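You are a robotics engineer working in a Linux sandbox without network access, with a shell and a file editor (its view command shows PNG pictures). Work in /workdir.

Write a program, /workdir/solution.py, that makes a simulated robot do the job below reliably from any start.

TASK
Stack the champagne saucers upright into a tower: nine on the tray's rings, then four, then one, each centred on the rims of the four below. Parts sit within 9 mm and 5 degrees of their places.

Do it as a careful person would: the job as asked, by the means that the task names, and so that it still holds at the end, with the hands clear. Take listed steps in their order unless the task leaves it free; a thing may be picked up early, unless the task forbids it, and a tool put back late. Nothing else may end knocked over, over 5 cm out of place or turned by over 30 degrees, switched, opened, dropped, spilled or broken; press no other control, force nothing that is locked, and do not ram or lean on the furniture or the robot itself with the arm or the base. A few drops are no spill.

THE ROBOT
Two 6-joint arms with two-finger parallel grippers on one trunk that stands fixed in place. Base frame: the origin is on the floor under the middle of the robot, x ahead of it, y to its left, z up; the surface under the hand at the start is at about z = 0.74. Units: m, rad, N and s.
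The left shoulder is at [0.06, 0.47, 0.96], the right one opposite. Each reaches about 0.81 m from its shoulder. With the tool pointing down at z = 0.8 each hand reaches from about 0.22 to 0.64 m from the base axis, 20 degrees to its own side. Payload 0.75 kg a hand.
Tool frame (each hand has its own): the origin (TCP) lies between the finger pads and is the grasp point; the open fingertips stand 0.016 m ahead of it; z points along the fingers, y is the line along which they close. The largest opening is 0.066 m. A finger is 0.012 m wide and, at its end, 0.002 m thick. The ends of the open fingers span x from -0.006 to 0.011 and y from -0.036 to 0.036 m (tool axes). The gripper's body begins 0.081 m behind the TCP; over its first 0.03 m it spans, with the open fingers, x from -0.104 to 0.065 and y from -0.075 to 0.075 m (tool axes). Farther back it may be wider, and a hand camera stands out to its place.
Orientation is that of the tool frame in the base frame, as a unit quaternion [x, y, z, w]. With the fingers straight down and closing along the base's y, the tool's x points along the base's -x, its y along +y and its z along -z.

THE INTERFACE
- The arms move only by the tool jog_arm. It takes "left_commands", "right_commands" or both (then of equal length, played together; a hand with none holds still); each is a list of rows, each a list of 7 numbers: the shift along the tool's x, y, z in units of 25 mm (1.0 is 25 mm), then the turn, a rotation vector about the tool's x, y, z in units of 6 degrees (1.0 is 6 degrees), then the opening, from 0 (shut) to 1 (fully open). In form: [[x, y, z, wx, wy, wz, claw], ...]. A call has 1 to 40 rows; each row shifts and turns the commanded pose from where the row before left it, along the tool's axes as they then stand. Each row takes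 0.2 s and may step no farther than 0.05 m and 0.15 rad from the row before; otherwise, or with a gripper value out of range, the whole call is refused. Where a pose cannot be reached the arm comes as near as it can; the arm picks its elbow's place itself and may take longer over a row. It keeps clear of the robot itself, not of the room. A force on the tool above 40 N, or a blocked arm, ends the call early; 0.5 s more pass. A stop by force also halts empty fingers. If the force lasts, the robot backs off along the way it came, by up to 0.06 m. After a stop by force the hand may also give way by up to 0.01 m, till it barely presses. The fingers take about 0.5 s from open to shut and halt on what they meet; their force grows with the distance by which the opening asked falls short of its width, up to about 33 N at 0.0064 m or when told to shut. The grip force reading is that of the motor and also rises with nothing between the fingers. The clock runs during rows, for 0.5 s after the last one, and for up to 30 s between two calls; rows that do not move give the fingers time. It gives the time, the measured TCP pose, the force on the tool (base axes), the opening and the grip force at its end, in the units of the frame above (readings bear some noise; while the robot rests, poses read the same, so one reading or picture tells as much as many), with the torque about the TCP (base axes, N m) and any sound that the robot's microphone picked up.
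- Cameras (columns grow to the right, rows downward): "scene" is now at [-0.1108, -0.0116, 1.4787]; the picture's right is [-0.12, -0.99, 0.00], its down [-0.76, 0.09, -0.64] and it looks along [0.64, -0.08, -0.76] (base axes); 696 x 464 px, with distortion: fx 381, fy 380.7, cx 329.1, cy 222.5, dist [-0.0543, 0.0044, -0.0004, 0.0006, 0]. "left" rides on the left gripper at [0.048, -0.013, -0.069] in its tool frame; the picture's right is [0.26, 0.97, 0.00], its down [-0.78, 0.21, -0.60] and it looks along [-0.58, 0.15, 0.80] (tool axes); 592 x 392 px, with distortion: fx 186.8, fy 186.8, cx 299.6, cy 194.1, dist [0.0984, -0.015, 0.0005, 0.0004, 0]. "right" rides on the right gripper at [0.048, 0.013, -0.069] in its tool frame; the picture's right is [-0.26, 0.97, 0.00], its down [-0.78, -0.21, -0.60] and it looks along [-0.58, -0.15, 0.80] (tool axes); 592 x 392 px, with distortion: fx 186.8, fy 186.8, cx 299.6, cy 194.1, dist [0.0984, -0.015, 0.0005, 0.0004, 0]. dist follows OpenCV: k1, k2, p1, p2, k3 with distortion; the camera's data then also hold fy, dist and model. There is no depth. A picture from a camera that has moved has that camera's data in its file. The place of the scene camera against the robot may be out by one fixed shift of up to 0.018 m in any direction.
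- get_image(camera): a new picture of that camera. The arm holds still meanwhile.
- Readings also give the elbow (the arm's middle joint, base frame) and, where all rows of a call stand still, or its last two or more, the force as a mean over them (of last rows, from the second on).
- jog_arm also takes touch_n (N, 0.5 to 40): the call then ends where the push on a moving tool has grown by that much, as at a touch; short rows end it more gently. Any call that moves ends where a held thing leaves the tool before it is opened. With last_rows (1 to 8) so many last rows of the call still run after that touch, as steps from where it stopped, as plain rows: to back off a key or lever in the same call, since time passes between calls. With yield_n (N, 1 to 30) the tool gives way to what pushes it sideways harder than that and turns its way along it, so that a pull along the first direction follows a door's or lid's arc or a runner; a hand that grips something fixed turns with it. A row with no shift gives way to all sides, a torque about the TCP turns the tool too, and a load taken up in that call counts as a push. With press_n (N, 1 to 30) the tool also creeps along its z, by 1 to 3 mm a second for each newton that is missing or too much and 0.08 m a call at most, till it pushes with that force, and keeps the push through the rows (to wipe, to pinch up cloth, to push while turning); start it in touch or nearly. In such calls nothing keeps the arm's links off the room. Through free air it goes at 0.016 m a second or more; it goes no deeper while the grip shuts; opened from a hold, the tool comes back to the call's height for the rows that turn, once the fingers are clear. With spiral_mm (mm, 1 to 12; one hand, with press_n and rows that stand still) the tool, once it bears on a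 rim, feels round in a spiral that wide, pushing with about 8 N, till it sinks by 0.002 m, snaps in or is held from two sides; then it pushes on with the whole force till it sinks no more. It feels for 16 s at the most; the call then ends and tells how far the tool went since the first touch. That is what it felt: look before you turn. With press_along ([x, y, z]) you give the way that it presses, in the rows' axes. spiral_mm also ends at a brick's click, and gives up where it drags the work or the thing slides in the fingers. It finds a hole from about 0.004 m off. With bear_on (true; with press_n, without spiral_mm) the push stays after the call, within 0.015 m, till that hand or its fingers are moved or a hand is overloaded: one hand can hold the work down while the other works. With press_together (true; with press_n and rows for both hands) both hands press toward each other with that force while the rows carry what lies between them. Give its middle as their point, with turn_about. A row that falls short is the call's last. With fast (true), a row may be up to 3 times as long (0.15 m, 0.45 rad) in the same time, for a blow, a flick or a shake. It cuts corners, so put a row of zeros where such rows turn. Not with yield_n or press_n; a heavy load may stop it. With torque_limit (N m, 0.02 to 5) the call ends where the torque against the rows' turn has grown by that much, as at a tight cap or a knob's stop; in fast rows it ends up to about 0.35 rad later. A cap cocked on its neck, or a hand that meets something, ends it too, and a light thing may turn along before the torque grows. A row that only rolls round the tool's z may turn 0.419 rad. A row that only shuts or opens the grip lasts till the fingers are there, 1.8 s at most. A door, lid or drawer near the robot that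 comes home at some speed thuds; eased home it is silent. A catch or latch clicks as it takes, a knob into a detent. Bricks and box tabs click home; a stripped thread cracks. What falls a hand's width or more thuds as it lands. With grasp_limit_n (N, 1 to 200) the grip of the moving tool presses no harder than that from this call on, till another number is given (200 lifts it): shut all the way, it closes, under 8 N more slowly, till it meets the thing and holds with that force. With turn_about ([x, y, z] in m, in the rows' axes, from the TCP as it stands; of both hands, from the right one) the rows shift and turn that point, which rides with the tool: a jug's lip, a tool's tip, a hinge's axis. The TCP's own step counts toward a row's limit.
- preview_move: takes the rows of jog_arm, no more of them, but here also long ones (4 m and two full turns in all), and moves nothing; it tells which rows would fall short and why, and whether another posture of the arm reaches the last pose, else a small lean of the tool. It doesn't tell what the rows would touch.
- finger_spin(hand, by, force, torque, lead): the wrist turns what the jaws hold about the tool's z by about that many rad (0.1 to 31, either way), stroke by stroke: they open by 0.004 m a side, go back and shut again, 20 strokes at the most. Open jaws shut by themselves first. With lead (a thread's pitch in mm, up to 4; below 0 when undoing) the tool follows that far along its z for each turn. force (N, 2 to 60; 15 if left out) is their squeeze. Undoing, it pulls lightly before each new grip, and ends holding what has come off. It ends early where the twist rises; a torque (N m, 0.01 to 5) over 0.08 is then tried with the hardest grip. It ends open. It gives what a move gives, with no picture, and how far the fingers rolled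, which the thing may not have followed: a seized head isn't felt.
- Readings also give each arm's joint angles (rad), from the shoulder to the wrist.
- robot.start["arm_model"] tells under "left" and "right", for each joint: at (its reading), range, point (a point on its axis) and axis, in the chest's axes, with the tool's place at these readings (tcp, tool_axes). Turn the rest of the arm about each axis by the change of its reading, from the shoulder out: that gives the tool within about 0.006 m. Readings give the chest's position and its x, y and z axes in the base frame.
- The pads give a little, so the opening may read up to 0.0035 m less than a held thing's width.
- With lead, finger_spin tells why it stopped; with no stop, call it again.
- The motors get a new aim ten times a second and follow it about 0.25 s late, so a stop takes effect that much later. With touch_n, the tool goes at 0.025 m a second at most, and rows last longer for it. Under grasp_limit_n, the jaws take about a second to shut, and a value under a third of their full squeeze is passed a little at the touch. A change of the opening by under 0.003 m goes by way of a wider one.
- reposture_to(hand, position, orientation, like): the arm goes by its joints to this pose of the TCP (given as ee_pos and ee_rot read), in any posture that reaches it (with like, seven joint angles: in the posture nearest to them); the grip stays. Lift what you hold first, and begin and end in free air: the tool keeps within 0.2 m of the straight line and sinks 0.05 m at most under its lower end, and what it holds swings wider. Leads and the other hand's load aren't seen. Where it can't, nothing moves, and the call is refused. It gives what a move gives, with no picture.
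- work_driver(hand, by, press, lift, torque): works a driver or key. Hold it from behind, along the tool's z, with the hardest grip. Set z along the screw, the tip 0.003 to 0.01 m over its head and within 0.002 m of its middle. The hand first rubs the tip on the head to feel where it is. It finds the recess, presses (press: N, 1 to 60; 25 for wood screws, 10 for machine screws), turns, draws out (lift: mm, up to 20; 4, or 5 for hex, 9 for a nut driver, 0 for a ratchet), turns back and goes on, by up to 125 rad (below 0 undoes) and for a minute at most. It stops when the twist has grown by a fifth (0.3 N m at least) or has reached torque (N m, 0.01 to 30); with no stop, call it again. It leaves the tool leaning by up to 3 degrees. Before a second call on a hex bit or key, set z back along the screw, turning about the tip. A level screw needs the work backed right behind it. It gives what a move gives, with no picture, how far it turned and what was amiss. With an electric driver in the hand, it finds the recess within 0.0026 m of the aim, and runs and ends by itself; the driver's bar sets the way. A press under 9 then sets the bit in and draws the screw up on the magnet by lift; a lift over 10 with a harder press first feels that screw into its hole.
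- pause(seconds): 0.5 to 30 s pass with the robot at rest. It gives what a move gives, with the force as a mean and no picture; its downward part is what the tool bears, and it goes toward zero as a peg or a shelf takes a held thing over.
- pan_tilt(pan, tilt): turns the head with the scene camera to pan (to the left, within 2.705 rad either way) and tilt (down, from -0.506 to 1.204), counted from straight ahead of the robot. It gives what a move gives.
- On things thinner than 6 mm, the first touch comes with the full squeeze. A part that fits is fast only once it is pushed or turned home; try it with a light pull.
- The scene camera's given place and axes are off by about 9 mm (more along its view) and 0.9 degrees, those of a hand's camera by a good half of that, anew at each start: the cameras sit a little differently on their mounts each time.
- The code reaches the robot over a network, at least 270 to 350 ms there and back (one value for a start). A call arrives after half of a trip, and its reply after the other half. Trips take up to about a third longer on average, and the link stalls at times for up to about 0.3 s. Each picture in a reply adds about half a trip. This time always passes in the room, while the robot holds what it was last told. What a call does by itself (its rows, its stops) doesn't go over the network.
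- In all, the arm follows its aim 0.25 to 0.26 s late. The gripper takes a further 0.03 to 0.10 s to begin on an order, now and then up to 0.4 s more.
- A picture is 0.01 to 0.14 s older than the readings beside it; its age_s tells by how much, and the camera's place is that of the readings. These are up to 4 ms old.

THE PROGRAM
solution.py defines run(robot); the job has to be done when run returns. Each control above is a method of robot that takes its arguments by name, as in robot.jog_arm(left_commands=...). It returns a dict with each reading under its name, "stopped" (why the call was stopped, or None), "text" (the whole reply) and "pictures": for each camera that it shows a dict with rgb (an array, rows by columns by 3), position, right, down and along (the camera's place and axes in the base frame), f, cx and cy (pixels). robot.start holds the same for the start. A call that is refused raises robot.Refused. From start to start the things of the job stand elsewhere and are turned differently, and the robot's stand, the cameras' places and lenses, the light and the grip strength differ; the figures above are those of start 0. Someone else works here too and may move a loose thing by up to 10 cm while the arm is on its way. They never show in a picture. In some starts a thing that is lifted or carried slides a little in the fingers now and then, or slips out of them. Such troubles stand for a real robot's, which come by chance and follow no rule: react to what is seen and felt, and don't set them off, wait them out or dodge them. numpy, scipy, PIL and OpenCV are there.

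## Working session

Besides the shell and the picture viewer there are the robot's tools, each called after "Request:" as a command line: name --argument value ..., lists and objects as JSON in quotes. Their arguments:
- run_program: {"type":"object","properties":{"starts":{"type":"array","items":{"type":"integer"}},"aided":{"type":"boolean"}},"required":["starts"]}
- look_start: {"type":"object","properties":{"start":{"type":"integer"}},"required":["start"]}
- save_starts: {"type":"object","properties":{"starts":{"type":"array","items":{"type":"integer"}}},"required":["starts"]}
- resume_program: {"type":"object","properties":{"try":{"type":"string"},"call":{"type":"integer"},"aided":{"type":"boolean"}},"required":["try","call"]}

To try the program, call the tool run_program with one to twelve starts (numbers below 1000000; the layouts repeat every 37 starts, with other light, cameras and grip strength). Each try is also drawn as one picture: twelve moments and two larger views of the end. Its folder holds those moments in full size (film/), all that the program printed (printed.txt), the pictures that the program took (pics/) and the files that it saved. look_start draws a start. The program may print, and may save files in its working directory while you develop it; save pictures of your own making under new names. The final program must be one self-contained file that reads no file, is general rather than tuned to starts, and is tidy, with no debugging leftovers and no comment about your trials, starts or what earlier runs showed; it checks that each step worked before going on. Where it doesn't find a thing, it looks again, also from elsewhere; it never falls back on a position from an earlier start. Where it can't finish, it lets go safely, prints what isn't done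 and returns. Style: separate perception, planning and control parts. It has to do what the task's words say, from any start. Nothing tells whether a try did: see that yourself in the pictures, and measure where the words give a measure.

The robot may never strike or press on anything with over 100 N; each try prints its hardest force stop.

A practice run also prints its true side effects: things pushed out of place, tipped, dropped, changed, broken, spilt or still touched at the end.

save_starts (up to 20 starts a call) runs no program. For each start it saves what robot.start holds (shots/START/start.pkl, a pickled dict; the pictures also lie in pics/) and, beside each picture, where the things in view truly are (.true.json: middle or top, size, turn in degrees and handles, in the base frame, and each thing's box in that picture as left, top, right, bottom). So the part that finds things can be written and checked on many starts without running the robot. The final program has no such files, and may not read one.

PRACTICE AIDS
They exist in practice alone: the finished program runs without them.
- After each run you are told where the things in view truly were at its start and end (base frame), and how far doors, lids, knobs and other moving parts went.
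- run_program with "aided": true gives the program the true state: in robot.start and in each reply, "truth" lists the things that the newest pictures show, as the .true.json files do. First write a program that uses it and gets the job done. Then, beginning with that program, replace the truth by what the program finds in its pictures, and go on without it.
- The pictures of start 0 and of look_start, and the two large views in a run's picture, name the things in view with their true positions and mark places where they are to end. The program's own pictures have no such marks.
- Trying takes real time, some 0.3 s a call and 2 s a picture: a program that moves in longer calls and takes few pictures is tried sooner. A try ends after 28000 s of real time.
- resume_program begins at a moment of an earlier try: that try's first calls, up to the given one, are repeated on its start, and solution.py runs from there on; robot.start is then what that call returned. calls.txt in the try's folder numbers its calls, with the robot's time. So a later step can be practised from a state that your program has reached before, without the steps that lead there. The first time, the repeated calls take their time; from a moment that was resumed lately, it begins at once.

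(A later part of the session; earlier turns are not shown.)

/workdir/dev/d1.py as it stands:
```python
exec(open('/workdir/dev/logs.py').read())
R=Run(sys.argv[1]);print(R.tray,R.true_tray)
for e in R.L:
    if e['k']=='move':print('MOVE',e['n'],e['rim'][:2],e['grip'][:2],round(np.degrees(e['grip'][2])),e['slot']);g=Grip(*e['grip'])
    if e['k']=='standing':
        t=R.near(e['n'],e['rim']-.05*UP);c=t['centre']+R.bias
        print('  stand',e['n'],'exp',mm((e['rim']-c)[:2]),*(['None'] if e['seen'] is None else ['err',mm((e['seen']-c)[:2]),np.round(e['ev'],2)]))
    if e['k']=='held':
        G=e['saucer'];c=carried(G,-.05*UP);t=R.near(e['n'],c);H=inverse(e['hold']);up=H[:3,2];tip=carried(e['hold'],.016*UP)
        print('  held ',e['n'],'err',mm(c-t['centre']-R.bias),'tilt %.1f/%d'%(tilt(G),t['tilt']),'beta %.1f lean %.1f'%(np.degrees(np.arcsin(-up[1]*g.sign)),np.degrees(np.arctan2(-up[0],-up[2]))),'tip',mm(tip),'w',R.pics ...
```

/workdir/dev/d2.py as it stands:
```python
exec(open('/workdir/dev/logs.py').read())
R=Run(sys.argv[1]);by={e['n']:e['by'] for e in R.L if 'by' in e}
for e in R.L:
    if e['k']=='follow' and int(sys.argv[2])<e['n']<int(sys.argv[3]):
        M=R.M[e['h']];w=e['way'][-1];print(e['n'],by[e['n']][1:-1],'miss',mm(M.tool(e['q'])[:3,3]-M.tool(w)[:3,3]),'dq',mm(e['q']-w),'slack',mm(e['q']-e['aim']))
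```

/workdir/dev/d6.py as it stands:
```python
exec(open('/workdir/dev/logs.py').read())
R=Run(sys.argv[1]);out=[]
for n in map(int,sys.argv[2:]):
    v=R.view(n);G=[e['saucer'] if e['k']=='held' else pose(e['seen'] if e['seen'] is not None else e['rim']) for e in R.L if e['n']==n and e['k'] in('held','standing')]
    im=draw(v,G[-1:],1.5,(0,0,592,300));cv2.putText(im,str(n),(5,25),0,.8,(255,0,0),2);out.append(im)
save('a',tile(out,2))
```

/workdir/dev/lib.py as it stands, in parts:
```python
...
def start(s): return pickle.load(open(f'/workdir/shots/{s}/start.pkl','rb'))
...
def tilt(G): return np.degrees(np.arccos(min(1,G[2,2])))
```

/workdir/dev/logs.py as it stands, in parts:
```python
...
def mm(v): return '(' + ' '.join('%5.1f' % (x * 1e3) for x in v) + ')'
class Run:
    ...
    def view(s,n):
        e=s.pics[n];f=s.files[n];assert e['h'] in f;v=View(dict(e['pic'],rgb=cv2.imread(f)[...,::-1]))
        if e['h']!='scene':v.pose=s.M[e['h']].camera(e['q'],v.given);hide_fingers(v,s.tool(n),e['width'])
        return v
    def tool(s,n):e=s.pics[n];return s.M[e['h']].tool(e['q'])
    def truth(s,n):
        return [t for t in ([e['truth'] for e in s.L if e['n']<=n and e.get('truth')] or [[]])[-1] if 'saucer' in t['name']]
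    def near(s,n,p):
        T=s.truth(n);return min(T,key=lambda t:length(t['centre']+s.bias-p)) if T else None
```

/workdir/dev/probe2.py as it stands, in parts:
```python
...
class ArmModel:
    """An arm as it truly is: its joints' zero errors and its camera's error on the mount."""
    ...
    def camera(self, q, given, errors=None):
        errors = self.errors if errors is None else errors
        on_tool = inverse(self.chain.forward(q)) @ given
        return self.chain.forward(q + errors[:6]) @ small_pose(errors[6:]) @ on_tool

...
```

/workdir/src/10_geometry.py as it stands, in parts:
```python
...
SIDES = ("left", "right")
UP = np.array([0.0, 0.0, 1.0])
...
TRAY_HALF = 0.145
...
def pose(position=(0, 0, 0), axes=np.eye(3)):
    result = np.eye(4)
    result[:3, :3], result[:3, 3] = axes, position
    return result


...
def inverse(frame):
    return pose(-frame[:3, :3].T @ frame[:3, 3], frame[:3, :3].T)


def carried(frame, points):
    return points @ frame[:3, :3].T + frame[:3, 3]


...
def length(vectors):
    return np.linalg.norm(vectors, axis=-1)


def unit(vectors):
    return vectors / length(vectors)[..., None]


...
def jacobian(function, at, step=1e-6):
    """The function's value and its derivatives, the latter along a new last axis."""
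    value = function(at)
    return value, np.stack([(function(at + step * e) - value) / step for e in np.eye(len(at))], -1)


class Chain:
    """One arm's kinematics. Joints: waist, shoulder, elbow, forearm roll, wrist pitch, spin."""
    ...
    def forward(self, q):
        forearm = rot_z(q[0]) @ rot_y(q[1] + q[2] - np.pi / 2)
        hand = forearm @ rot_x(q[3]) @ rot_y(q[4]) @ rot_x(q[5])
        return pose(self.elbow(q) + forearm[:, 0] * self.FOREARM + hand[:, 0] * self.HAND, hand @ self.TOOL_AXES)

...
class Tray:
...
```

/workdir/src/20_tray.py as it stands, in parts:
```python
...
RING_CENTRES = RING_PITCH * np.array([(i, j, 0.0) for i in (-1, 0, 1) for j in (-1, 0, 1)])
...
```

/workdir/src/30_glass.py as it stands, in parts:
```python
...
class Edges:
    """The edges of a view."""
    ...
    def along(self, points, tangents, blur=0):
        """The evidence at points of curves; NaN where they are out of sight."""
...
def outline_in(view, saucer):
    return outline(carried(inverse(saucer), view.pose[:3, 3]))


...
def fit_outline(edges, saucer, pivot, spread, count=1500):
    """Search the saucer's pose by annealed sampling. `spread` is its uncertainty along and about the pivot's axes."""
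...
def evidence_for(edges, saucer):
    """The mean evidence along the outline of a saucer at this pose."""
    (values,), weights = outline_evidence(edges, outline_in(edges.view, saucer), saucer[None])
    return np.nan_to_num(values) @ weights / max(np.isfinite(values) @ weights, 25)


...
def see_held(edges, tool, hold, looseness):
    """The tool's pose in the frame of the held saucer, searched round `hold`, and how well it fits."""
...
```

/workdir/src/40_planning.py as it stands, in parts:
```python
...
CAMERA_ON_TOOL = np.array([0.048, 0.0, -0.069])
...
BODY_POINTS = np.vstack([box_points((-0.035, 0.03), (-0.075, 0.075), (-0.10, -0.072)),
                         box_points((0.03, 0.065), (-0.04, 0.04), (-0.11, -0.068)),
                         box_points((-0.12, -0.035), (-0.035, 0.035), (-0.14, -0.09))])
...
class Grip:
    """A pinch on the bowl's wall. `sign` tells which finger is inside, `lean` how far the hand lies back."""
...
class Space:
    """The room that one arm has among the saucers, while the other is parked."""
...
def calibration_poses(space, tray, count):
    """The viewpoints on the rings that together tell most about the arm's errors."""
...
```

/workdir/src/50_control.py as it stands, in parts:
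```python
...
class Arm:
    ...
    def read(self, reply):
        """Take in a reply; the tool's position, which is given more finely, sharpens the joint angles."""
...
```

View /workdir/tmp/a.png

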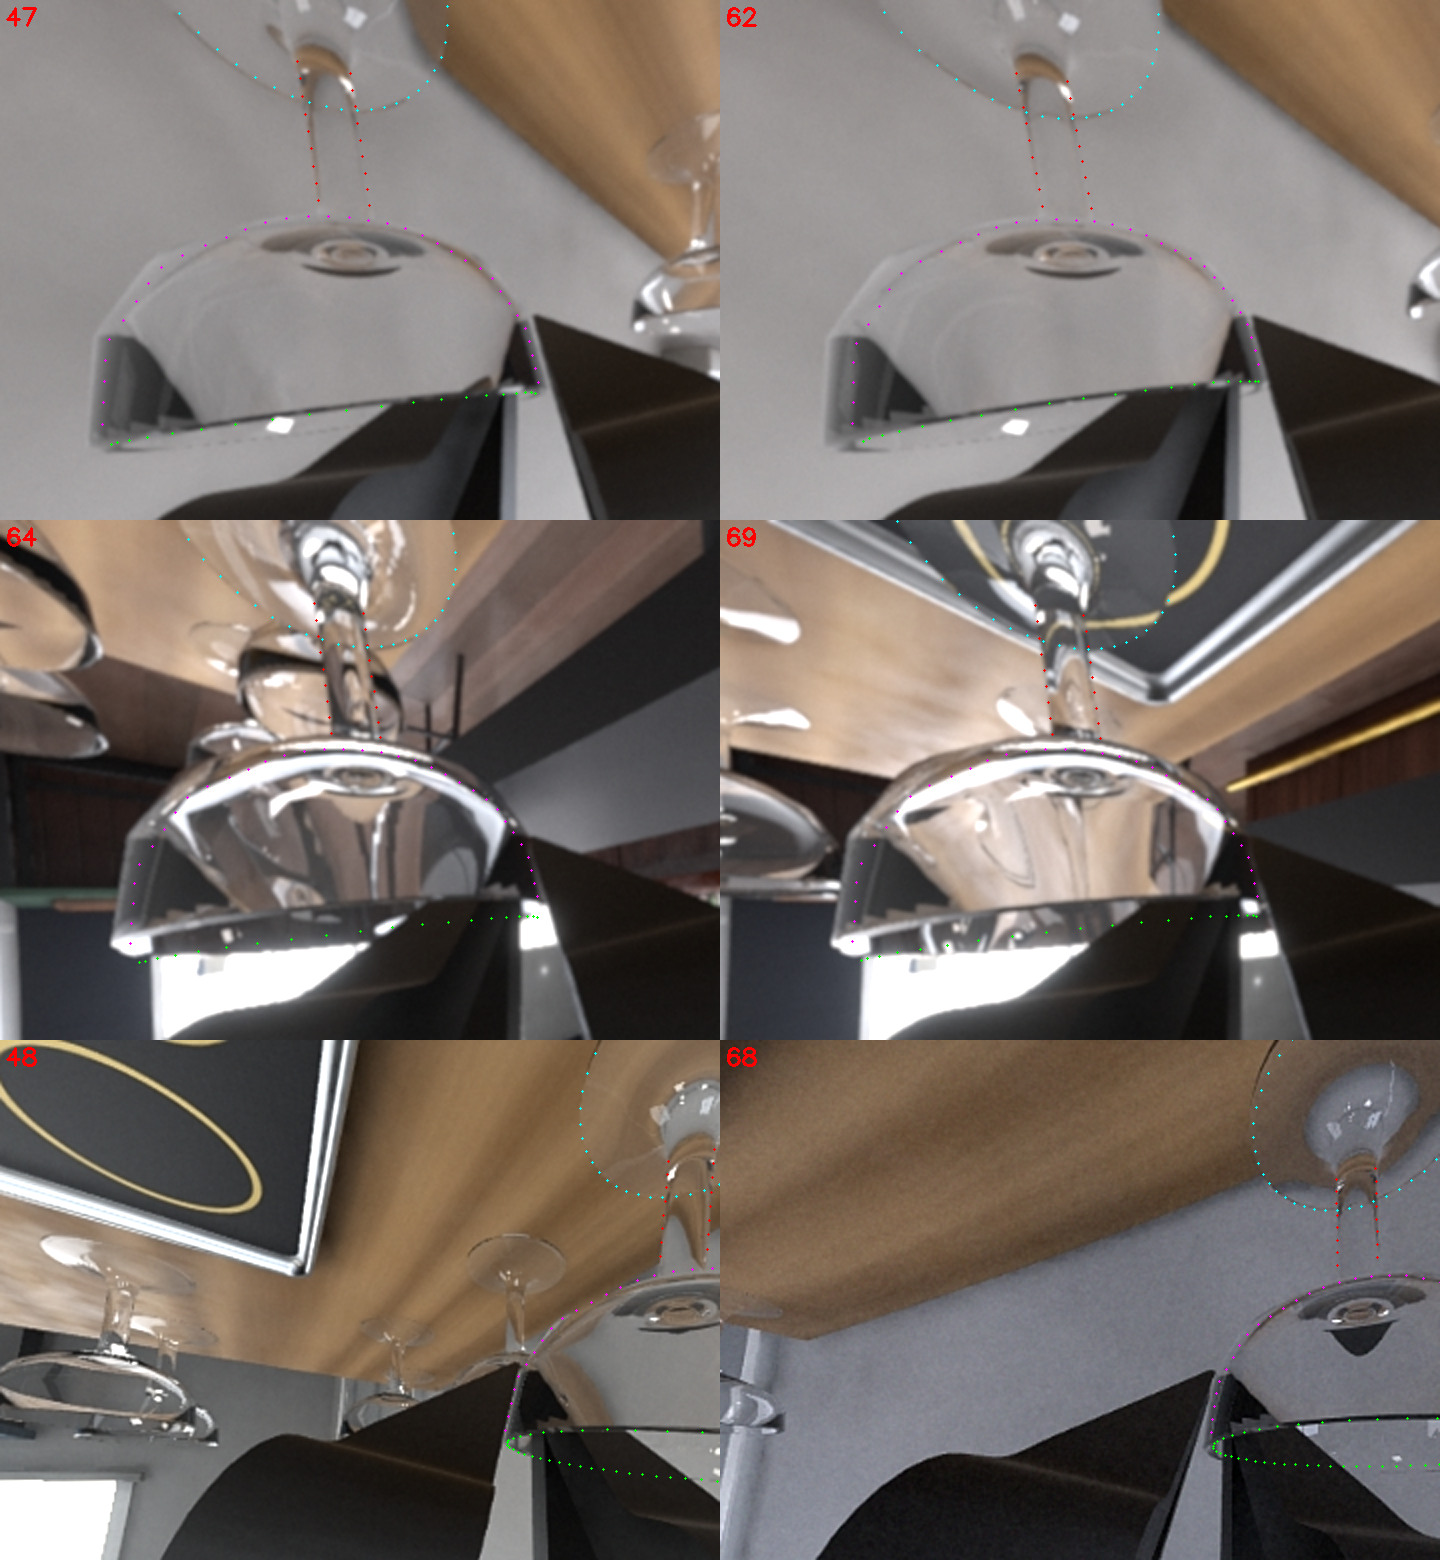

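```bash
cd /workdir; cat > dev/e4.py <<'E'
exec(open('/workdir/dev/logs.py').read())
res=[]
for name in sys.argv[2:]:
  R=Run(name);last=None
  for e in R.L:
    if e['k']=='move':g=Grip(*e['grip']);last=None
    if e['k'] not in('held','standing'):continue
    n=e['n'];v=R.view(n);E=Edges(v);by=R.pics[n]['by']
    if e['k']=='held':
        h,sc=see_held(E,R.tool(n),g.hold,1.0);G=R.tool(n)@inverse(h);old=e['saucer']
    else:
        G,sc=fit_outline(E,pose(e['rim']),pose(e['rim']),[.006,.006,.001,0,0,0],400);old=None if e['seen'] is None else pose(e['seen']);h=None
    c=carried(G,-.05*UP);t=R.near(n,c);tc=t['centre']+R.bias
    prof=[]
    eye=carried(inverse(G),v.pose[:3,3])
    for P,T,w in outline_in(v,G):
        P,T=P[w>0],T[w>0];N=unit(np.cross(T,P-eye)) if len(P) else P
        ctr=P*[0,0,1] if len(prof)!=1 else -.015*UP
        N=N*np.sign(((P-ctr)*N).sum(-1))[:,None]
        off=np.arange(-6,6.1,.5)/1e3
        prof.append(E.along(carried(G,P+off[:,None,None]*N),T@G[:3,:3].T))
    res.append(dict(run=name,n=n,k=e['k'],by=by,g=(g.side,g.sign,g.lean),G=G,h=h,sc=sc,ev=evidence_for(E,G),err=c-tc,olderr=None if old is None else carried(old,-.05*UP)-tc,tilt=tilt(G),oldtilt=None if old is None else tilt(old),tt=t['tilt'],prof=[(np.nansum(p,1),np.isfinite(p).sum(1)) for p in prof]))
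pickle.dump(res,open('/workdir/tmp/e4_%s.pkl'%sys.argv[1],'wb'))
E
cat > dev/e5.py <<'E'
exec(open('/workdir/dev/logs.py').read())
X=[x for f in sorted(glob.glob('/workdir/tmp/e4_*.pkl')) for x in pickle.load(open(f,'rb'))]
groups={'pick':lambda x:x['k']=='standing' and 'pick' in x['by'] and x['olderr'] is not None,'placed':lambda x:x['k']=='standing' and 'put' in x['by'] and x['olderr'] is not None,'held<35':lambda x:x['k']=='held' and x['g'][2]<.6,'held>35':lambda x:x['k']=='held' and x['g'][2]>.6}
for k,f in groups.items():
    Y=[x for x in X if f(x)];print('==',k,len(Y))
    for key in('olderr','err'):
        E=np.array([x[key] for x in Y]);print(key,'xy pct 50/90/99/100',np.percentile(length(E[:,:2]),[50,90,99,100]).round(4)*1e3,'z',mm([E[:,2].mean(),E[:,2].std(),np.abs(E[:,2]).max()]))
    print('ev pct',np.percentile([x['ev'] for x in Y],[0,2,10,50]).round(2),'tilt err old/new',[np.percentile([abs(x[a]-x['tt']) for x in Y],[50,90,100]).round(1) for a in('oldtilt','tilt')])
    if len(sys.argv)>1:
      for i,nm in enumerate(['rim','bowl','stem','foot']):print(nm,' '.join('%2.0f'%a for a in 100*sum(x['prof'][i][0] for x in Y)/(sum(x['prof'][i][1] for x in Y)+1e-9)))
print('missing',[(x['run'],x['n'],round(x['ev'],2)) for x in X if x['olderr'] is None])
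print('worst',[(x['run'],x['n'],x['k'][0],round(length(x['err'][:2])*1e3,1)) for x in sorted([x for x in X if x['olderr'] is not None],key=lambda x:-length(x['err'][:2]))[:12]])
E
export OMP_NUM_THREADS=1 OPENBLAS_NUM_THREADS=1; time (python3 dev/e4.py a 011_start0 011_start1 012_start2 012_start3 012_start4 & python3 dev/e4.py b 012_start5 012_start6 012_start7 012_start8 012_start9; wait); python3 dev/e5.py 1
```

```text
== pick 141
olderr xy pct 50/90/99/100 [1.8 4.3 5.5 6.6] z ( -0.0   0.1   1.0)
err xy pct 50/90/99/100 [1.7 4.4 5.4 6. ] z ( -0.6   0.9   2.6)
ev pct [0.46 0.5  0.52 0.59] tilt err old/new [array([0., 0., 3.]), array([0., 0., 3.])]
rim 12 12 13 15 19 25 28 28 28 32 42 55 61 52 48 47 35 25 20 17 16 16 16 16 17
bowl 37 40 43 41 39 39 40 41 42 43 48 60 67 56 34 16  7  5  6  6  7  7  7  7  7
stem  7  6  7 10 14 18 21 23 25 31 41 50 51 41 26 15 10 10 11 10  8  8  8  7  5
foot  2  2  2  2  2  3  4  5  6  9 18 32 41 40 31 21 12  8  6  5  5  4  4  4  4
== placed 140
olderr xy pct 50/90/99/100 [1.2 2.5 3.5 4.2] z ( -0.0   0.0   0.0)
err xy pct 50/90/99/100 [1.1 2.4 3.2 4.2] z ( -0.1   0.6   1.8)
ev pct [0.48 0.53 0.55 0.58] tilt err old/new [array([0., 0., 0.]), array([0., 0., 0.])]
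rim 20 20 21 24 28 31 33 32 32 36 45 55 61 55 50 44 34 28 26 25 25 24 25 24 23
bowl 37 39 40 39 39 41 44 47 49 50 51 57 62 49 32 19 14 12 12 12 12 12 12 11 12
stem  6  5  6  7 12 22 31 35 41 54 63 66 60 46 33 27 27 27 25 20 15 12  9  6  5
foot 13 12 11 11 10 10 10 11 13 18 27 39 48 51 50 48 48 49 49 49 47 45 42 39 34
== held<35 399
olderr xy pct 50/90/99/100 [1.1 3.  4.7 5.6] z (  0.3   0.9   3.3)
err xy pct 50/90/99/100 [1.2 3.1 5.1 6.2] z (  0.3   0.9   4.2)
ev pct [0.45 0.47 0.51 0.57] tilt err old/new [array([0.4, 0.8, 1.9]), array([0.4, 0.9, 4.6])]
rim 14 14 14 14 15 18 20 18 18 20 29 47 63 47 40 31 21 19 14 10 10 10 10 10 11
bowl 27 28 30 31 32 33 35 39 41 43 45 49 55 44 25 15 14 14 14 14 14 14 13 13 13
stem 15 14 15 17 21 25 28 29 29 30 33 37 40 38 33 26 20 16 14 13 13 12 11 10  9
foot 12 12 11 11 11 11 12 12 14 19 33 50 59 53 39 28 21 20 20 19 17 15 14 13 12
== held>35 22
olderr xy pct 50/90/99/100 [ 1.   8.4 10.6 10.7] z ( -0.8   2.4   8.6)
err xy pct 50/90/99/100 [1.2 3.4 5.  5.3] z (  0.6   0.9   2.3)
ev pct [0.49 0.49 0.5  0.57] tilt err old/new [array([0.5, 1.8, 6. ]), array([0.6, 0.9, 2.6])]
rim  9  9  9  9 10 10 12 13 12 15 22 41 61 43 31 18 13 17 19 14 11 11  9  9  8
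bowl 22 22 22 24 28 34 35 37 42 40 40 48 53 40 23 17 15 13 12 11 10  9  9 10 10
stem 14 14 14 16 18 20 23 26 30 36 43 52 52 40 24 14 10  8  8  8  8  8  7  7  7
foot 11 10 10  9  8  9 10 11 13 19 30 46 56 52 39 27 19 16 15 13 12 12 11 11 11
missing [('011_start0', 65, np.float64(0.19)), ('012_start2', 271, np.float64(0.2)), ('012_start5', 43, np.float64(0.16)), ('012_start6', 42, np.float64(0.19)), ('012_start7', 43, np.float64(0.2)), ('012_start9', 103, np.float64(0.16))]
worst [('012_start2', 87, 'h', np.float64(6.2)), ('012_start8', 60, 's', np.float64(6.0)), ('012_start2', 69, 'h', np.float64(5.8)), ('012_start6', 263, 's', np.float64(5.6)), ('012_start8', 65, 'h', np.float64(5.5)), ('012_start8', 270, 'h', np.float64(5.4)), ('012_start4', 68, 'h', np.float64(5.3)), ('012_start8', 83, 'h', np.float64(5.1)), ('012_start8', 265, 's', np.float64(5.1)), ('012_start3', 249, 'h', np.float64(5.0)), ('012_start7', 305, 's', np.float64(5.0)), ('012_start6', 50, 's', np.float64(4.9))]
real	5m21.878s
user	10m28.666s
sys	0m2.854s
```

```bash
cd /workdir; cat > dev/e6.py <<'E'
exec(open('/workdir/dev/logs.py').read())
for name in sys.argv[1:]:
  R=Run(name);last=None;W=[]
  for e in R.L:
    if e['k']=='move':last=None;g=Grip(*e['grip'])
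    if e['k']=='held':
        h=e['hold'];w=R.pics[e['n']]['width'];W.append(w);tip=carried(h,.016*UP);ref=g.hold if last is None else last
        up=inverse(h)[:3,2];a=np.degrees(np.arccos(min(1,up@inverse(ref)[:3,2])));dz=tip[2]-carried(ref,.016*UP)[2]
        if (abs(dz)>.003 or a>3.5) and last is not None or abs(dz)>.004 or a>7:print(name,e['n'],'first' if last is None else '','lean',round(np.degrees(g.lean)),'dz %.1f turn %.1f tipz %.1f w %.4f'%(dz*1e3,a,tip[2]*1e3,w))
        last=h
  print(name,'width',min(W),max(W))
E
python3 dev/e6.py 011_start0 011_start1 012_start{2..9}; python3 - <<'E'
exec(open('/workdir/dev/logs.py').read())
R=Run('012_start9')
for e in R.L:
    if 'reply' in e and 80<e['n']<101:r=e['reply'];print(e['n'],e['by'][1:3],r['right_width'],r['right_grasp_force'],r['right_contact_force'],[k for k in r if 'sound' in k])
E
```

```text
011_start0 50  lean 45 dz -0.6 turn 13.1 tipz -13.7 w 0.0053
011_start0 328 first lean 30 dz -5.2 turn 2.6 tipz -21.4 w 0.0054
011_start0 width 0.0037 0.0058
011_start1 width 0.0038 0.0055
012_start2 142 first lean 30 dz 5.6 turn 7.8 tipz -10.5 w 0.0022
012_start2 width 0.0022 0.0048
012_start3 width 0.0037 0.0047
012_start4 290  lean 20 dz 5.4 turn 2.7 tipz -14.0 w 0.0039
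012_start4 width 0.0035 0.0051
012_start5 width 0.0036 0.0054
012_start6 96 first lean 30 dz -4.1 turn 1.8 tipz -20.2 w 0.0048
012_start6 width 0.0037 0.005
012_start7 width 0.0037 0.0048
012_start8 140 first lean 20 dz -4.1 turn 5.4 tipz -21.7 w 0.0046
012_start8 width 0.0034 0.005
012_start9 47 first lean 52 dz 2.0 turn 7.6 tipz -9.4 w 0.0064
012_start9 64  lean 52 dz 0.6 turn 3.6 tipz -12.0 w 0.0042
012_start9 69  lean 52 dz 4.7 turn 3.1 tipz -7.3 w 0.0041
012_start9 87  lean 20 dz 4.9 turn 6.2 tipz -14.9 w 0.0028
012_start9 279 first lean 20 dz -4.2 turn 6.1 tipz -21.7 w 0.0049
012_start9 299 first lean 20 dz -5.0 turn 1.7 tipz -22.5 w 0.0043
012_start9 346  lean 20 dz 4.7 turn 4.9 tipz -12.9 w 0.0028
012_start9 width 0.0027 0.0064
81 ['pick', 'settle'] 0.0221 0.1 [0.4, 0.3, 1.1] []
82 ['pick', 'settle'] 0.0221 0.2 [0.8, 0.7, 1.1] []
83 ['pick', 'set_opening'] 0.0041 30.3 [-1.5, -0.2, 4.6] []
84 ['pick', 'follow'] 0.0039 30.2 [0.3, -0.3, -3.6] []
86 ['put', 'travel'] 0.0028 29.4 [7.6, 9.0, 0.1] []
88 ['put', 'follow'] 0.0028 29.8 [5.8, 5.7, -0.4] []
89 ['put', 'lower'] 0.0028 30.1 [0.4, 0.5, 0.1] []
90 ['put', 'lower'] 0.0028 30.7 [0.8, 2.4, 1.3] []
91 ['put', 'lower'] 0.0028 29.8 [-0.5, 0.5, 0.0] []
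93 ['put', 'lower'] 0.0028 30.4 [7.5, 8.7, -2.5] []
94 ['put', 'lower'] 0.0028 30.4 [1.9, 3.3, -3.3] []
95 ['put', 'lower'] 0.0028 29.8 [-1.2, -1.0, -1.0] []
96 ['put', 'lower'] 0.0028 29.8 [0.9, 0.7, 1.4] []
97 ['put', 'lower'] 0.0028 30.0 [2.5, 1.1, 3.5] []
98 ['put', 'lower'] 0.0028 29.6 [3.5, 3.4, 7.1] []
99 ['put', 'set_opening'] 0.0218 0.1 [-2.6, -2.5, 0.7] []
100 ['put', 'follow'] 0.0218 0.0 [-1.6, -1.6, -1.9] []
```

```bash
cd /workdir; cat > dev/e7.py <<'E'
exec(open('/workdir/dev/logs.py').read())
for name in sys.argv[1:]:
  R=Run(name);known=list(truth(R.n)[0]);tgt=None
  for e in R.L:
    if e['k']=='move':tgt=e['rim'][:2];mn=e['n']
    for t in e.get('truth') or []:
        c=np.array(t['centre'])
        if 'saucer' in t['name'] and abs(c[2]-.79)<.0025 and min(length(k-c[:2]) for k in known)>.012:
            i=int(np.argmin([length(k-c[:2]) for k in known]));print(name,'call',e['n'],e['by'],'new',c[:2],'nearest old',known[i],'target',None if tgt is None else (mn,tgt),'dist to others',np.sort([length(k-c[:2]) for k in known])[:3]);known.append(c[:2])
E
python3 dev/e7.py 011_start0 011_start1 012_start{2..9}
```

```text
011_start0 call 64 ['build', 'pick', 'travel', 'follow'] new [ 0.376 -0.389] nearest old [ 0.318 -0.395] target (62, array([ 0.314, -0.398])) dist to others [0.0583 0.097  0.1297]
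012_start2 call 270 ['build', 'pick', 'travel', 'follow'] new [0.521 0.37 ] nearest old [0.58  0.362] target (268, array([0.58 , 0.362])) dist to others [0.0595 0.083  0.1411]
012_start2 call 282 ['build', 'pick', 'set_opening'] new [0.509 0.374] nearest old [0.521 0.37 ] target (277, array([0.512, 0.368])) dist to others [0.0126 0.072  0.0724]
012_start5 call 42 ['build', 'pick', 'travel', 'follow'] new [ 0.657 -0.063] nearest old [ 0.683 -0.114] target (41, array([ 0.682, -0.114])) dist to others [0.0572 0.1934 0.2229]
012_start6 call 41 ['build', 'pick', 'travel', 'follow'] new [0.321 0.421] nearest old [0.298 0.401] target (40, array([0.296, 0.402])) dist to others [0.0305 0.0977 0.1436]
012_start7 call 42 ['build', 'pick', 'travel', 'follow'] new [ 0.609 -0.04 ] nearest old [0.638 0.008] target (41, array([0.638, 0.002])) dist to others [0.0561 0.1406 0.182 ]
012_start9 call 48 ['build', 'recover', 'set_opening'] new [ 0.711 -0.063] nearest old [ 0.699 -0.059] target (40, array([ 0.692, -0.06 ])) dist to others [0.0126 0.1538 0.2053]
012_start9 call 102 ['build', 'pick', 'travel', 'follow'] new [ 0.316 -0.278] nearest old [ 0.413 -0.265] target (101, array([ 0.41 , -0.262])) dist to others [0.0979 0.131  0.2319]
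```

```bash
cd /workdir; git status 2>/dev/null | head -3; ls src; ls runs | tail -3
```

```text
10_geometry.py
20_tray.py
30_glass.py
40_planning.py
50_control.py
60_job.py
012_start7
012_start8
012_start9
```

```bash
cd /workdir; sed -i 's/np.round(e\[.ev.\],2)/np.round(e["ev"],2)/' dev/d1.py; python3 dev/d1.py 012_start2 | sed -n '1p;/MOVE 268/,/MOVE 296/p'; python3 dev/d2.py 012_start2 277 286 | cut -c1-110; python3 - <<'E'
exec(open('/workdir/dev/logs.py').read())
R=Run('012_start2')
for n in range(270,286):
    t=R.near(n,np.array([.52,.37,.79]));print(n,t['centre'],t['tilt'],end='; ')
E
python3 dev/d6.py 012_start2 271 279 284 142
```

```text
Tray(x=np.float64(0.41036449573070305), y=np.float64(0.011623693237570334), yaw=np.float64(-0.033175970800854715)) Tray(x=np.float64(0.408), y=np.float64(0.012), yaw=np.float64(-0.03490658503988664))
MOVE 268 [0.58  0.362] ('left', -1) 20 (1, -0.5, -0.5)
  stand 271 exp ( 65.6  -9.6) None
MOVE 277 [0.512 0.368] ('left', -1) 20 (1, -0.5, -0.5)
  stand 279 exp ( -2.4  -3.6) err (  0.7   0.1) [0.56 0.38]
  held  284 err (  1.2   0.4   0.1) tilt 3.7/4 beta 14.2 lean 18.7 tip ( 34.3   7.0 -19.2) w 0.0042
  held  286 err (  0.2  -0.1   0.7) tilt 3.3/3 beta 11.3 lean 19.7 tip ( 36.1   6.5 -16.7) w 0.0036
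  held  290 err (  0.1  -0.1   0.1) tilt 0.6/0 beta 11.0 lean 19.9 tip ( 36.2   6.3 -16.3) w 0.0036
  stand 296 exp ( -0.6  -0.7) err (  0.6   0.1) [0.62 0.28]
MOVE 296 [0.516 0.226] ('left', -1) 20 (2, 0.0, 0.0)
278 ['pick', 'travel'] miss ( -1.8  -0.1  -0.9) dq ( -0.4  -1.0   3.0  -6.2   2.7   5.3) slack (  2.7   4.1   
280 ['pick', 'settle'] miss ( -1.0   0.3  -1.2) dq ( -0.3   3.9  -3.9  -4.9  10.4  10.1) slack ( -5.5   8.5  -
281 ['pick', 'settle'] miss ( -0.2   1.0  -0.4) dq (  2.3   0.6  -0.5  -4.0   2.4   6.4) slack ( -3.1   5.9   
283 ['pick'] miss ( -0.2  -0.1   0.6) dq (  1.3  -1.7  -0.4  -6.7   0.6   3.3) slack (  3.8  33.1  16.5  -6.7 
285 ['put', 'travel'] miss (  1.4   0.9  -0.8) dq (  3.1   3.6  -4.7  -0.8   6.1   9.3) slack ( -2.2  42.0   4
270 [0.521, 0.37, 0.79] 0; 271 [0.512, 0.372, 0.79] 0; 272 [0.512, 0.372, 0.79] 0; 273 [0.512, 0.372, 0.79] 0; 274 [0.512, 0.372, 0.79] 0; 275 [0.512, 0.372, 0.79] 0; 276 [0.512, 0.372, 0.79] 0; 277 [0.512, 0.372, 0.79] 0; 278 [0.512, 0.372, 0.79] 0; 279 [0.512, 0.372, 0.79] 0; 280 [0.512, 0.372, 0.79] 0; 281 [0.512, 0.372, 0.79] 0; 282 [0.509, 0.374, 0.79] 0; 283 [0.509, 0.369, 0.835] 4; 284 [0.509, 0.368, 0.835] 4; 285 [0.515, 0.229, 0.79] 0; 
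```

View /workdir/tmp/a.png

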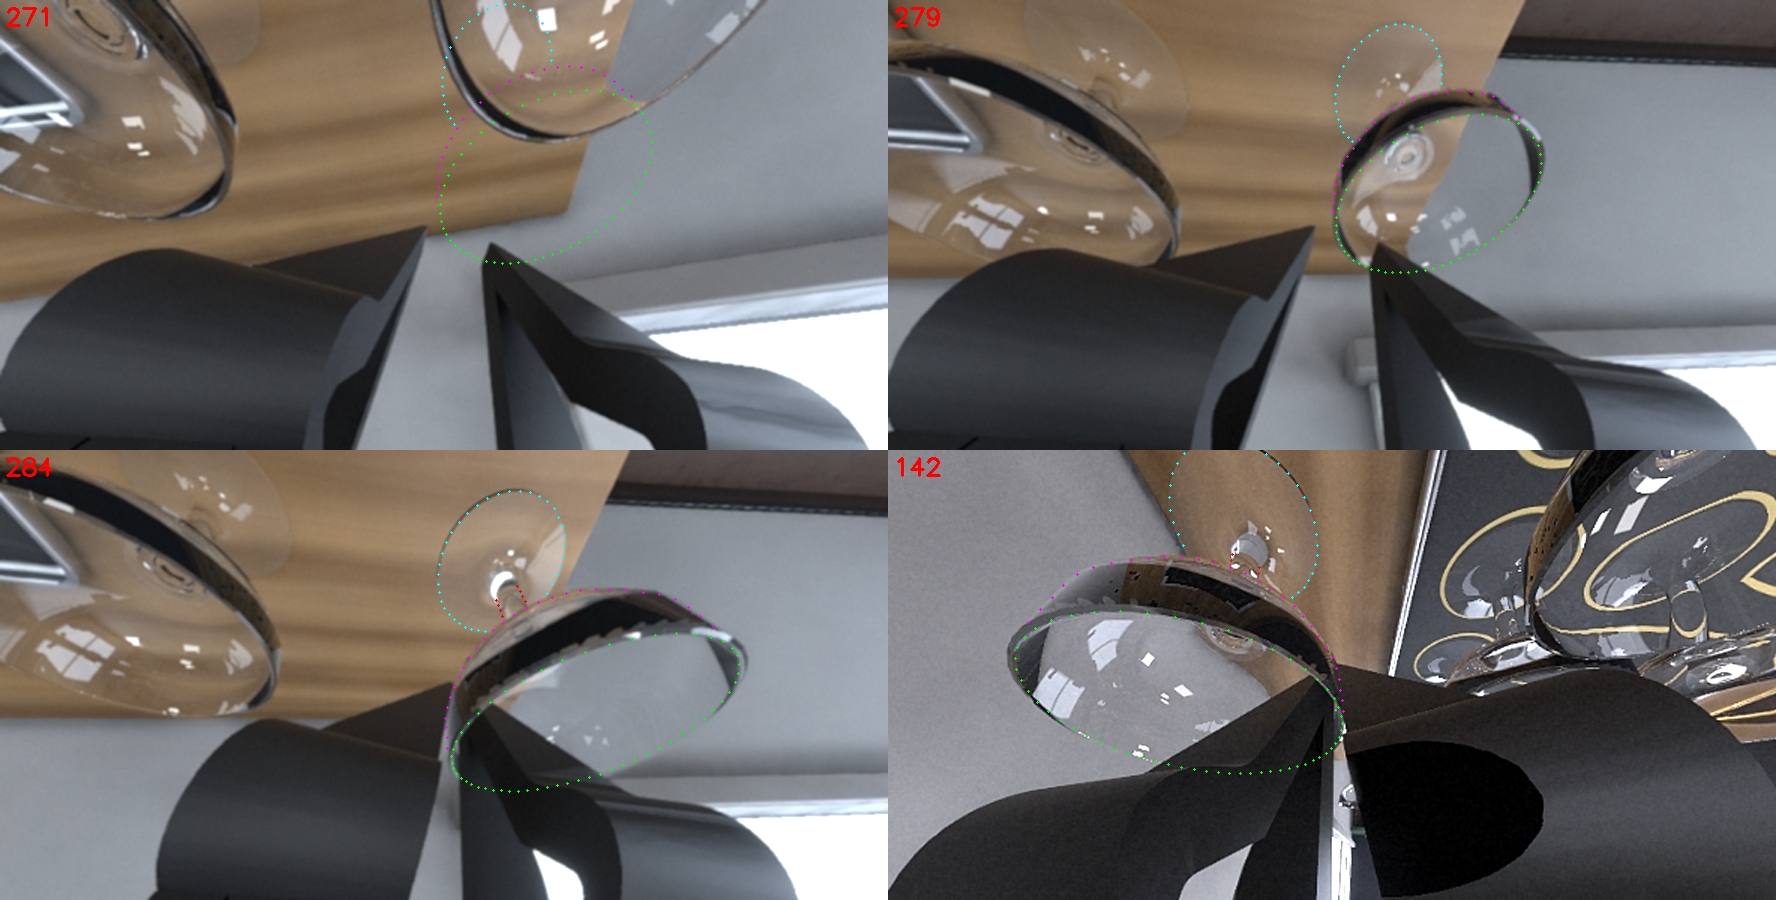

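```bash
cd /workdir; cat > dev/e8.py <<'E'
exec(open('/workdir/dev/logs.py').read())
rows=[]
for name in sys.argv[1:]:
  R=Run(name);F={e['n']:e for e in R.L if e['k']=='follow'};by={e['n']:e['by'] for e in R.L if 'by' in e}
  for e in R.L:
    if e['k']=='held':hold=e['hold'];hn=e['n']
    if e['k']=='put':
        n=max(k for k in by if k<e['n'] and 'set_opening' in by[k]);p=e['place']-.05*UP;f=F[n-1];G=R.M[f['h']].tool(f['q'])@inverse(hold)
        T=[R.near(k,p) for k in(n-1,n,n+1)];E=[t['centre']+R.bias-p for t in T]
        rows.append((name,n,carried(G,-.05*UP)-p,E,T[0]['tilt'],n-1-hn,e['slot'][0]))
for k,f in(('model',lambda r:r[2]),('true before',lambda r:r[3][0]),('open',lambda r:r[3][1]),('lifted',lambda r:r[3][2]),('open-before',lambda r:r[3][1]-r[3][0]),('lift-open',lambda r:r[3][2]-r[3][1]),('true-model',lambda r:r[3][0]-r[2])):
    E=np.array([f(r) for r in rows]);print(k,np.percentile(length(E[:,:2]),[50,90,99,100]).round(4)*1e3,'z',np.percentile(E[:,2],[0,10,50,90,100]).round(4)*1e3)
for r in sorted(rows,key=lambda r:-length(r[3][2][:2]))[:12]:print(r[0],r[1],'tier',r[6],'model',mm(r[2]),'true',*map(mm,r[3]),'tilt',r[4],'moves',r[5])
E
python3 dev/e8.py 012_start{2..9}
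```

```text
model [0.7 1.4 2.2 2.7] z [-1.2 -0.2  0.4  1.4  2.7]
true before [ 1.3  2.8  4.9 10.7] z [0. 0. 0. 1. 8.]
open [1.4 3.2 5.8 7.3] z [0. 0. 0. 0. 0.]
lifted [1.4 3.2 5.8 7.6] z [0. 0. 0. 0. 0.]
open-before [0.  1.4 2.2 7.3] z [-8. -1.  0.  0.  0.]
lift-open [0. 0. 0. 1.] z [0. 0. 0. 0. 0.]
true-model [ 1.1  2.2  3.3 11.1] z [-2.3 -1.2 -0.3  0.8  7.9]
012_start9 75 tier 0 model (  0.3   1.1   0.1) true (  9.2  -5.6   8.0) (  7.2   1.4   0.0) (  7.2   2.4   0.0) tilt 10 moves 5
012_start3 174 tier 0 model (  1.0   2.0   2.2) true (  4.1   2.7   1.0) (  5.1   2.7   0.0) (  5.1   2.7   0.0) tilt 1 moves 6
012_start9 99 tier 0 model (  1.8  -0.2   1.9) true (  3.6   0.2   1.0) (  5.6   1.2   0.0) (  5.6   1.2   0.0) tilt 2 moves 6
012_start4 100 tier 0 model (  1.2  -1.1   2.7) true (  0.8  -2.6   1.0) (  1.8  -4.6   0.0) (  1.8  -4.6   0.0) tilt 2 moves 4
012_start9 127 tier 0 model (  0.9   1.4   2.0) true (  2.8   2.6   0.0) (  3.8   2.6   0.0) (  3.8   2.6   0.0) tilt 1 moves 4
012_start9 168 tier 0 model ( -0.6  -2.7   2.7) true (  1.0  -3.0   1.0) (  2.0  -4.0   0.0) (  2.0  -4.0   0.0) tilt 2 moves 6
012_start6 316 tier 2 model (  0.0  -0.7   0.4) true (  0.0  -4.0   0.0) (  0.0  -4.0   0.0) (  0.0  -4.0   0.0) tilt 1 moves 2
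012_start6 126 tier 0 model (  1.0  -1.4   2.1) true (  0.3  -2.6   1.0) (  0.3  -3.6   0.0) (  0.3  -3.6   0.0) tilt 1 moves 4
012_start3 115 tier 0 model (  1.2  -0.6   1.7) true (  2.0  -2.0   0.0) (  3.0  -2.0   0.0) (  3.0  -2.0   0.0) tilt 1 moves 5
012_start9 208 tier 0 model (  0.2  -0.2   1.4) true (  2.2  -0.6   1.0) (  3.2  -0.6   0.0) (  3.2  -0.6   0.0) tilt 1 moves 2
012_start9 227 tier 0 model ( -0.3  -1.1   0.6) true ( -0.6  -2.2   1.0) (  0.4  -3.2   0.0) (  0.4  -3.2   0.0) tilt 1 moves 2
012_start6 105 tier 0 model ( -0.2   1.1   0.9) true ( -2.1   0.7   0.0) ( -3.1   0.7   0.0) ( -3.1   0.7   0.0) tilt 0 moves 2
```

```bash
cd /workdir; grep -h -o "width[^,]*" runs/00[4-9]*/printed.txt runs/010*/printed.txt | sort | uniq -c | sort -k1nr | head -5; python3 - <<'E'
exec(open('/workdir/dev/logs.py').read())
W=set()
for f in glob.glob('/workdir/runs/0*/*.pkl'):
    try:
        L=pickle.load(open(f,'rb'))
        for e in L:
            r=e.get('reply',e) if isinstance(e,dict) else {}
            for k,v in r.items():
                if 'width' in str(k) and isinstance(v,float) and v<.0025:W.add((f.split('/')[3],v))
    except Exception as x:print(f,x)
print(sorted(W))
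for name in ['011_start0','011_start1']+['012_start%d'%i for i in range(2,10)]:
    R=Run(name);G=truth(R.n)[0]
    for e in [e for e in R.L if e['k']=='survey'][:2]:
        d=[min(length(G-(p[:2]-R.bias[:2]))) for p,s in e['found']]
        print(name,e['n'],'maxerr %.0f'%(1e3*max(d[:14])),'low',[(tuple(p[:2].round(2).tolist()),round(float(s),2)) for p,s in e['found'][13:14]],'false',[(tuple(p[:2].round(2).tolist()),round(float(s),2)) for (p,s),x in zip(e['found'],d) if x>.03 and s>.18])
E
```

```text
      8 width'
      8 width: 0.066
      2 width: 0.0659
[('009_start0', 0.0), ('010_start0', 0.0), ('012_start2', 0.0022)]
011_start0 3 maxerr 14 low [((0.69, -0.39), 0.28)] false []
011_start0 41 maxerr 9 low [((0.67, -0.12), 0.3)] false []
011_start1 3 maxerr 40 low [((0.64, 0.42), 0.25)] false [((0.48, -0.32), 0.34), ((0.67, 0.29), 0.27), ((0.66, -0.31), 0.26), ((0.64, 0.42), 0.25)]
011_start1 41 maxerr 10 low [((0.62, -0.15), 0.29)] false []
012_start2 3 maxerr 46 low [((0.67, 0.18), 0.29)] false [((0.32, 0.38), 0.43), ((0.48, 0.37), 0.41), ((0.43, 0.24), 0.4), ((0.55, 0.24), 0.37), ((0.62, 0.38), 0.31), ((0.67, 0.18), 0.29), ((0.35, -0.15), 0.23), ((0.37, 0.18), 0.2), ((0.48, 0.18), 0.19)]
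012_start2 41 maxerr 12 low [((0.64, 0.18), 0.3)] false [((0.33, -0.16), 0.23), ((0.34, 0.17), 0.2)]
012_start3 3 maxerr 20 low [((0.63, -0.42), 0.27)] false [((0.37, -0.36), 0.2), ((0.34, -0.21), 0.2)]
012_start3 40 maxerr 6 low [((0.66, 0.21), 0.31)] false [((0.33, 0.12), 0.19)]
012_start4 3 maxerr 19 low [((0.61, 0.3), 0.32)] false [((0.38, 0.12), 0.2)]
012_start4 41 maxerr 9 low [((0.69, -0.13), 0.32)] false [((0.39, 0.13), 0.2)]
012_start5 3 maxerr 24 low [((0.6, -0.42), 0.29)] false [((0.38, 0.12), 0.19)]
012_start5 41 maxerr 9 low [((0.68, 0.13), 0.31)] false [((0.39, 0.13), 0.18)]
012_start6 3 maxerr 21 low [((0.57, 0.43), 0.26)] false [((0.25, -0.13), 0.2), ((0.32, 0.21), 0.19)]
012_start6 40 maxerr 12 low [((0.59, -0.24), 0.3)] false [((0.24, -0.12), 0.19)]
012_start7 3 maxerr 23 low [((0.6, 0.36), 0.31)] false []
012_start7 41 maxerr 7 low [((0.63, 0.17), 0.32)] false []
012_start8 3 maxerr 34 low [((0.62, -0.43), 0.31)] false [((0.62, -0.43), 0.31), ((0.35, -0.23), 0.2), ((0.25, -0.22), 0.19)]
012_start8 40 maxerr 10 low [((0.63, -0.24), 0.31)] false [((0.34, 0.12), 0.18), ((0.24, -0.21), 0.18)]
012_start9 3 maxerr 25 low [((0.65, 0.32), 0.28)] false [((0.4, 0.14), 0.19)]
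012_start9 40 maxerr 12 low [((0.67, -0.37), 0.28)] false [((0.39, 0.13), 0.19)]
```

```bash
cd /workdir; export OMP_NUM_THREADS=1; python3 - <<'E'
exec(open('/workdir/dev/lib.py').read())
for n in (0,2,4,7,9,11):
    st=start(n);G,c,yaw=truth(n);tray=Tray(*c,0)
    for wall in (G[:,0].max()+.02,c[0]+TRAY_HALF):
        o=[]
        for side in SIDES:
            m=ArmModel(Chain(side,st));sp=Space(m,[],wall,.865);Q=calibration_poses(sp,tray,8);rings=carried(tray.frame,RING_CENTRES[::2]);K=np.diag(ArmModel.SPREAD**-2.)
            for q in Q:
                given=m.chain.forward(q)@pose(CAMERA_ON_TOOL);s=jacobian(lambda e:carried(inverse(m.camera(q,given,e)),rings).ravel(),np.zeros(12))[1];K=K+s.T@s/1e-6
            o.append((len(Q),round(np.linalg.slogdet(K)[1],1),round(max(carried(m.tool(q),BODY_POINTS)[:,0].max() for q in Q),3)))
        print(n,c,round(wall,3),np.array(o).ravel())
E
```

```text
0 [ 0.421 -0.043] 0.704 [  8.    175.8     0.618   8.    175.8     0.645]
0 [ 0.421 -0.043] 0.566 [  8.    175.4     0.548   8.    175.7     0.548]
2 [0.408 0.012] 0.66 [  8.    175.7     0.632   8.    175.6     0.605]
2 [0.408 0.012] 0.553 [  8.    175.4     0.535   8.    175.1     0.535]
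4 [ 0.47 -0.04] 0.71 [  8.    175.7     0.632   8.    175.9     0.667]
4 [ 0.47 -0.04] 0.615 [  8.    175.4     0.597   8.    175.4     0.597]
7 [0.4   0.024] 0.658 [  8.    175.8     0.624   8.    175.5     0.624]
7 [0.4   0.024] 0.545 [  8.    175.5     0.527   8.    175.2     0.527]
9 [ 0.452 -0.034] 0.719 [  8.    175.5     0.614   8.    176.1     0.676]
9 [ 0.452 -0.034] 0.597 [  8.    175.4     0.579   8.    175.6     0.579]
11 [0.343 0.019] 0.609 [  8.    175.7     0.567   8.    175.5     0.567]
11 [0.343 0.019] 0.488 [  8.   175.4    0.47   8.   175.2    0.47]
```

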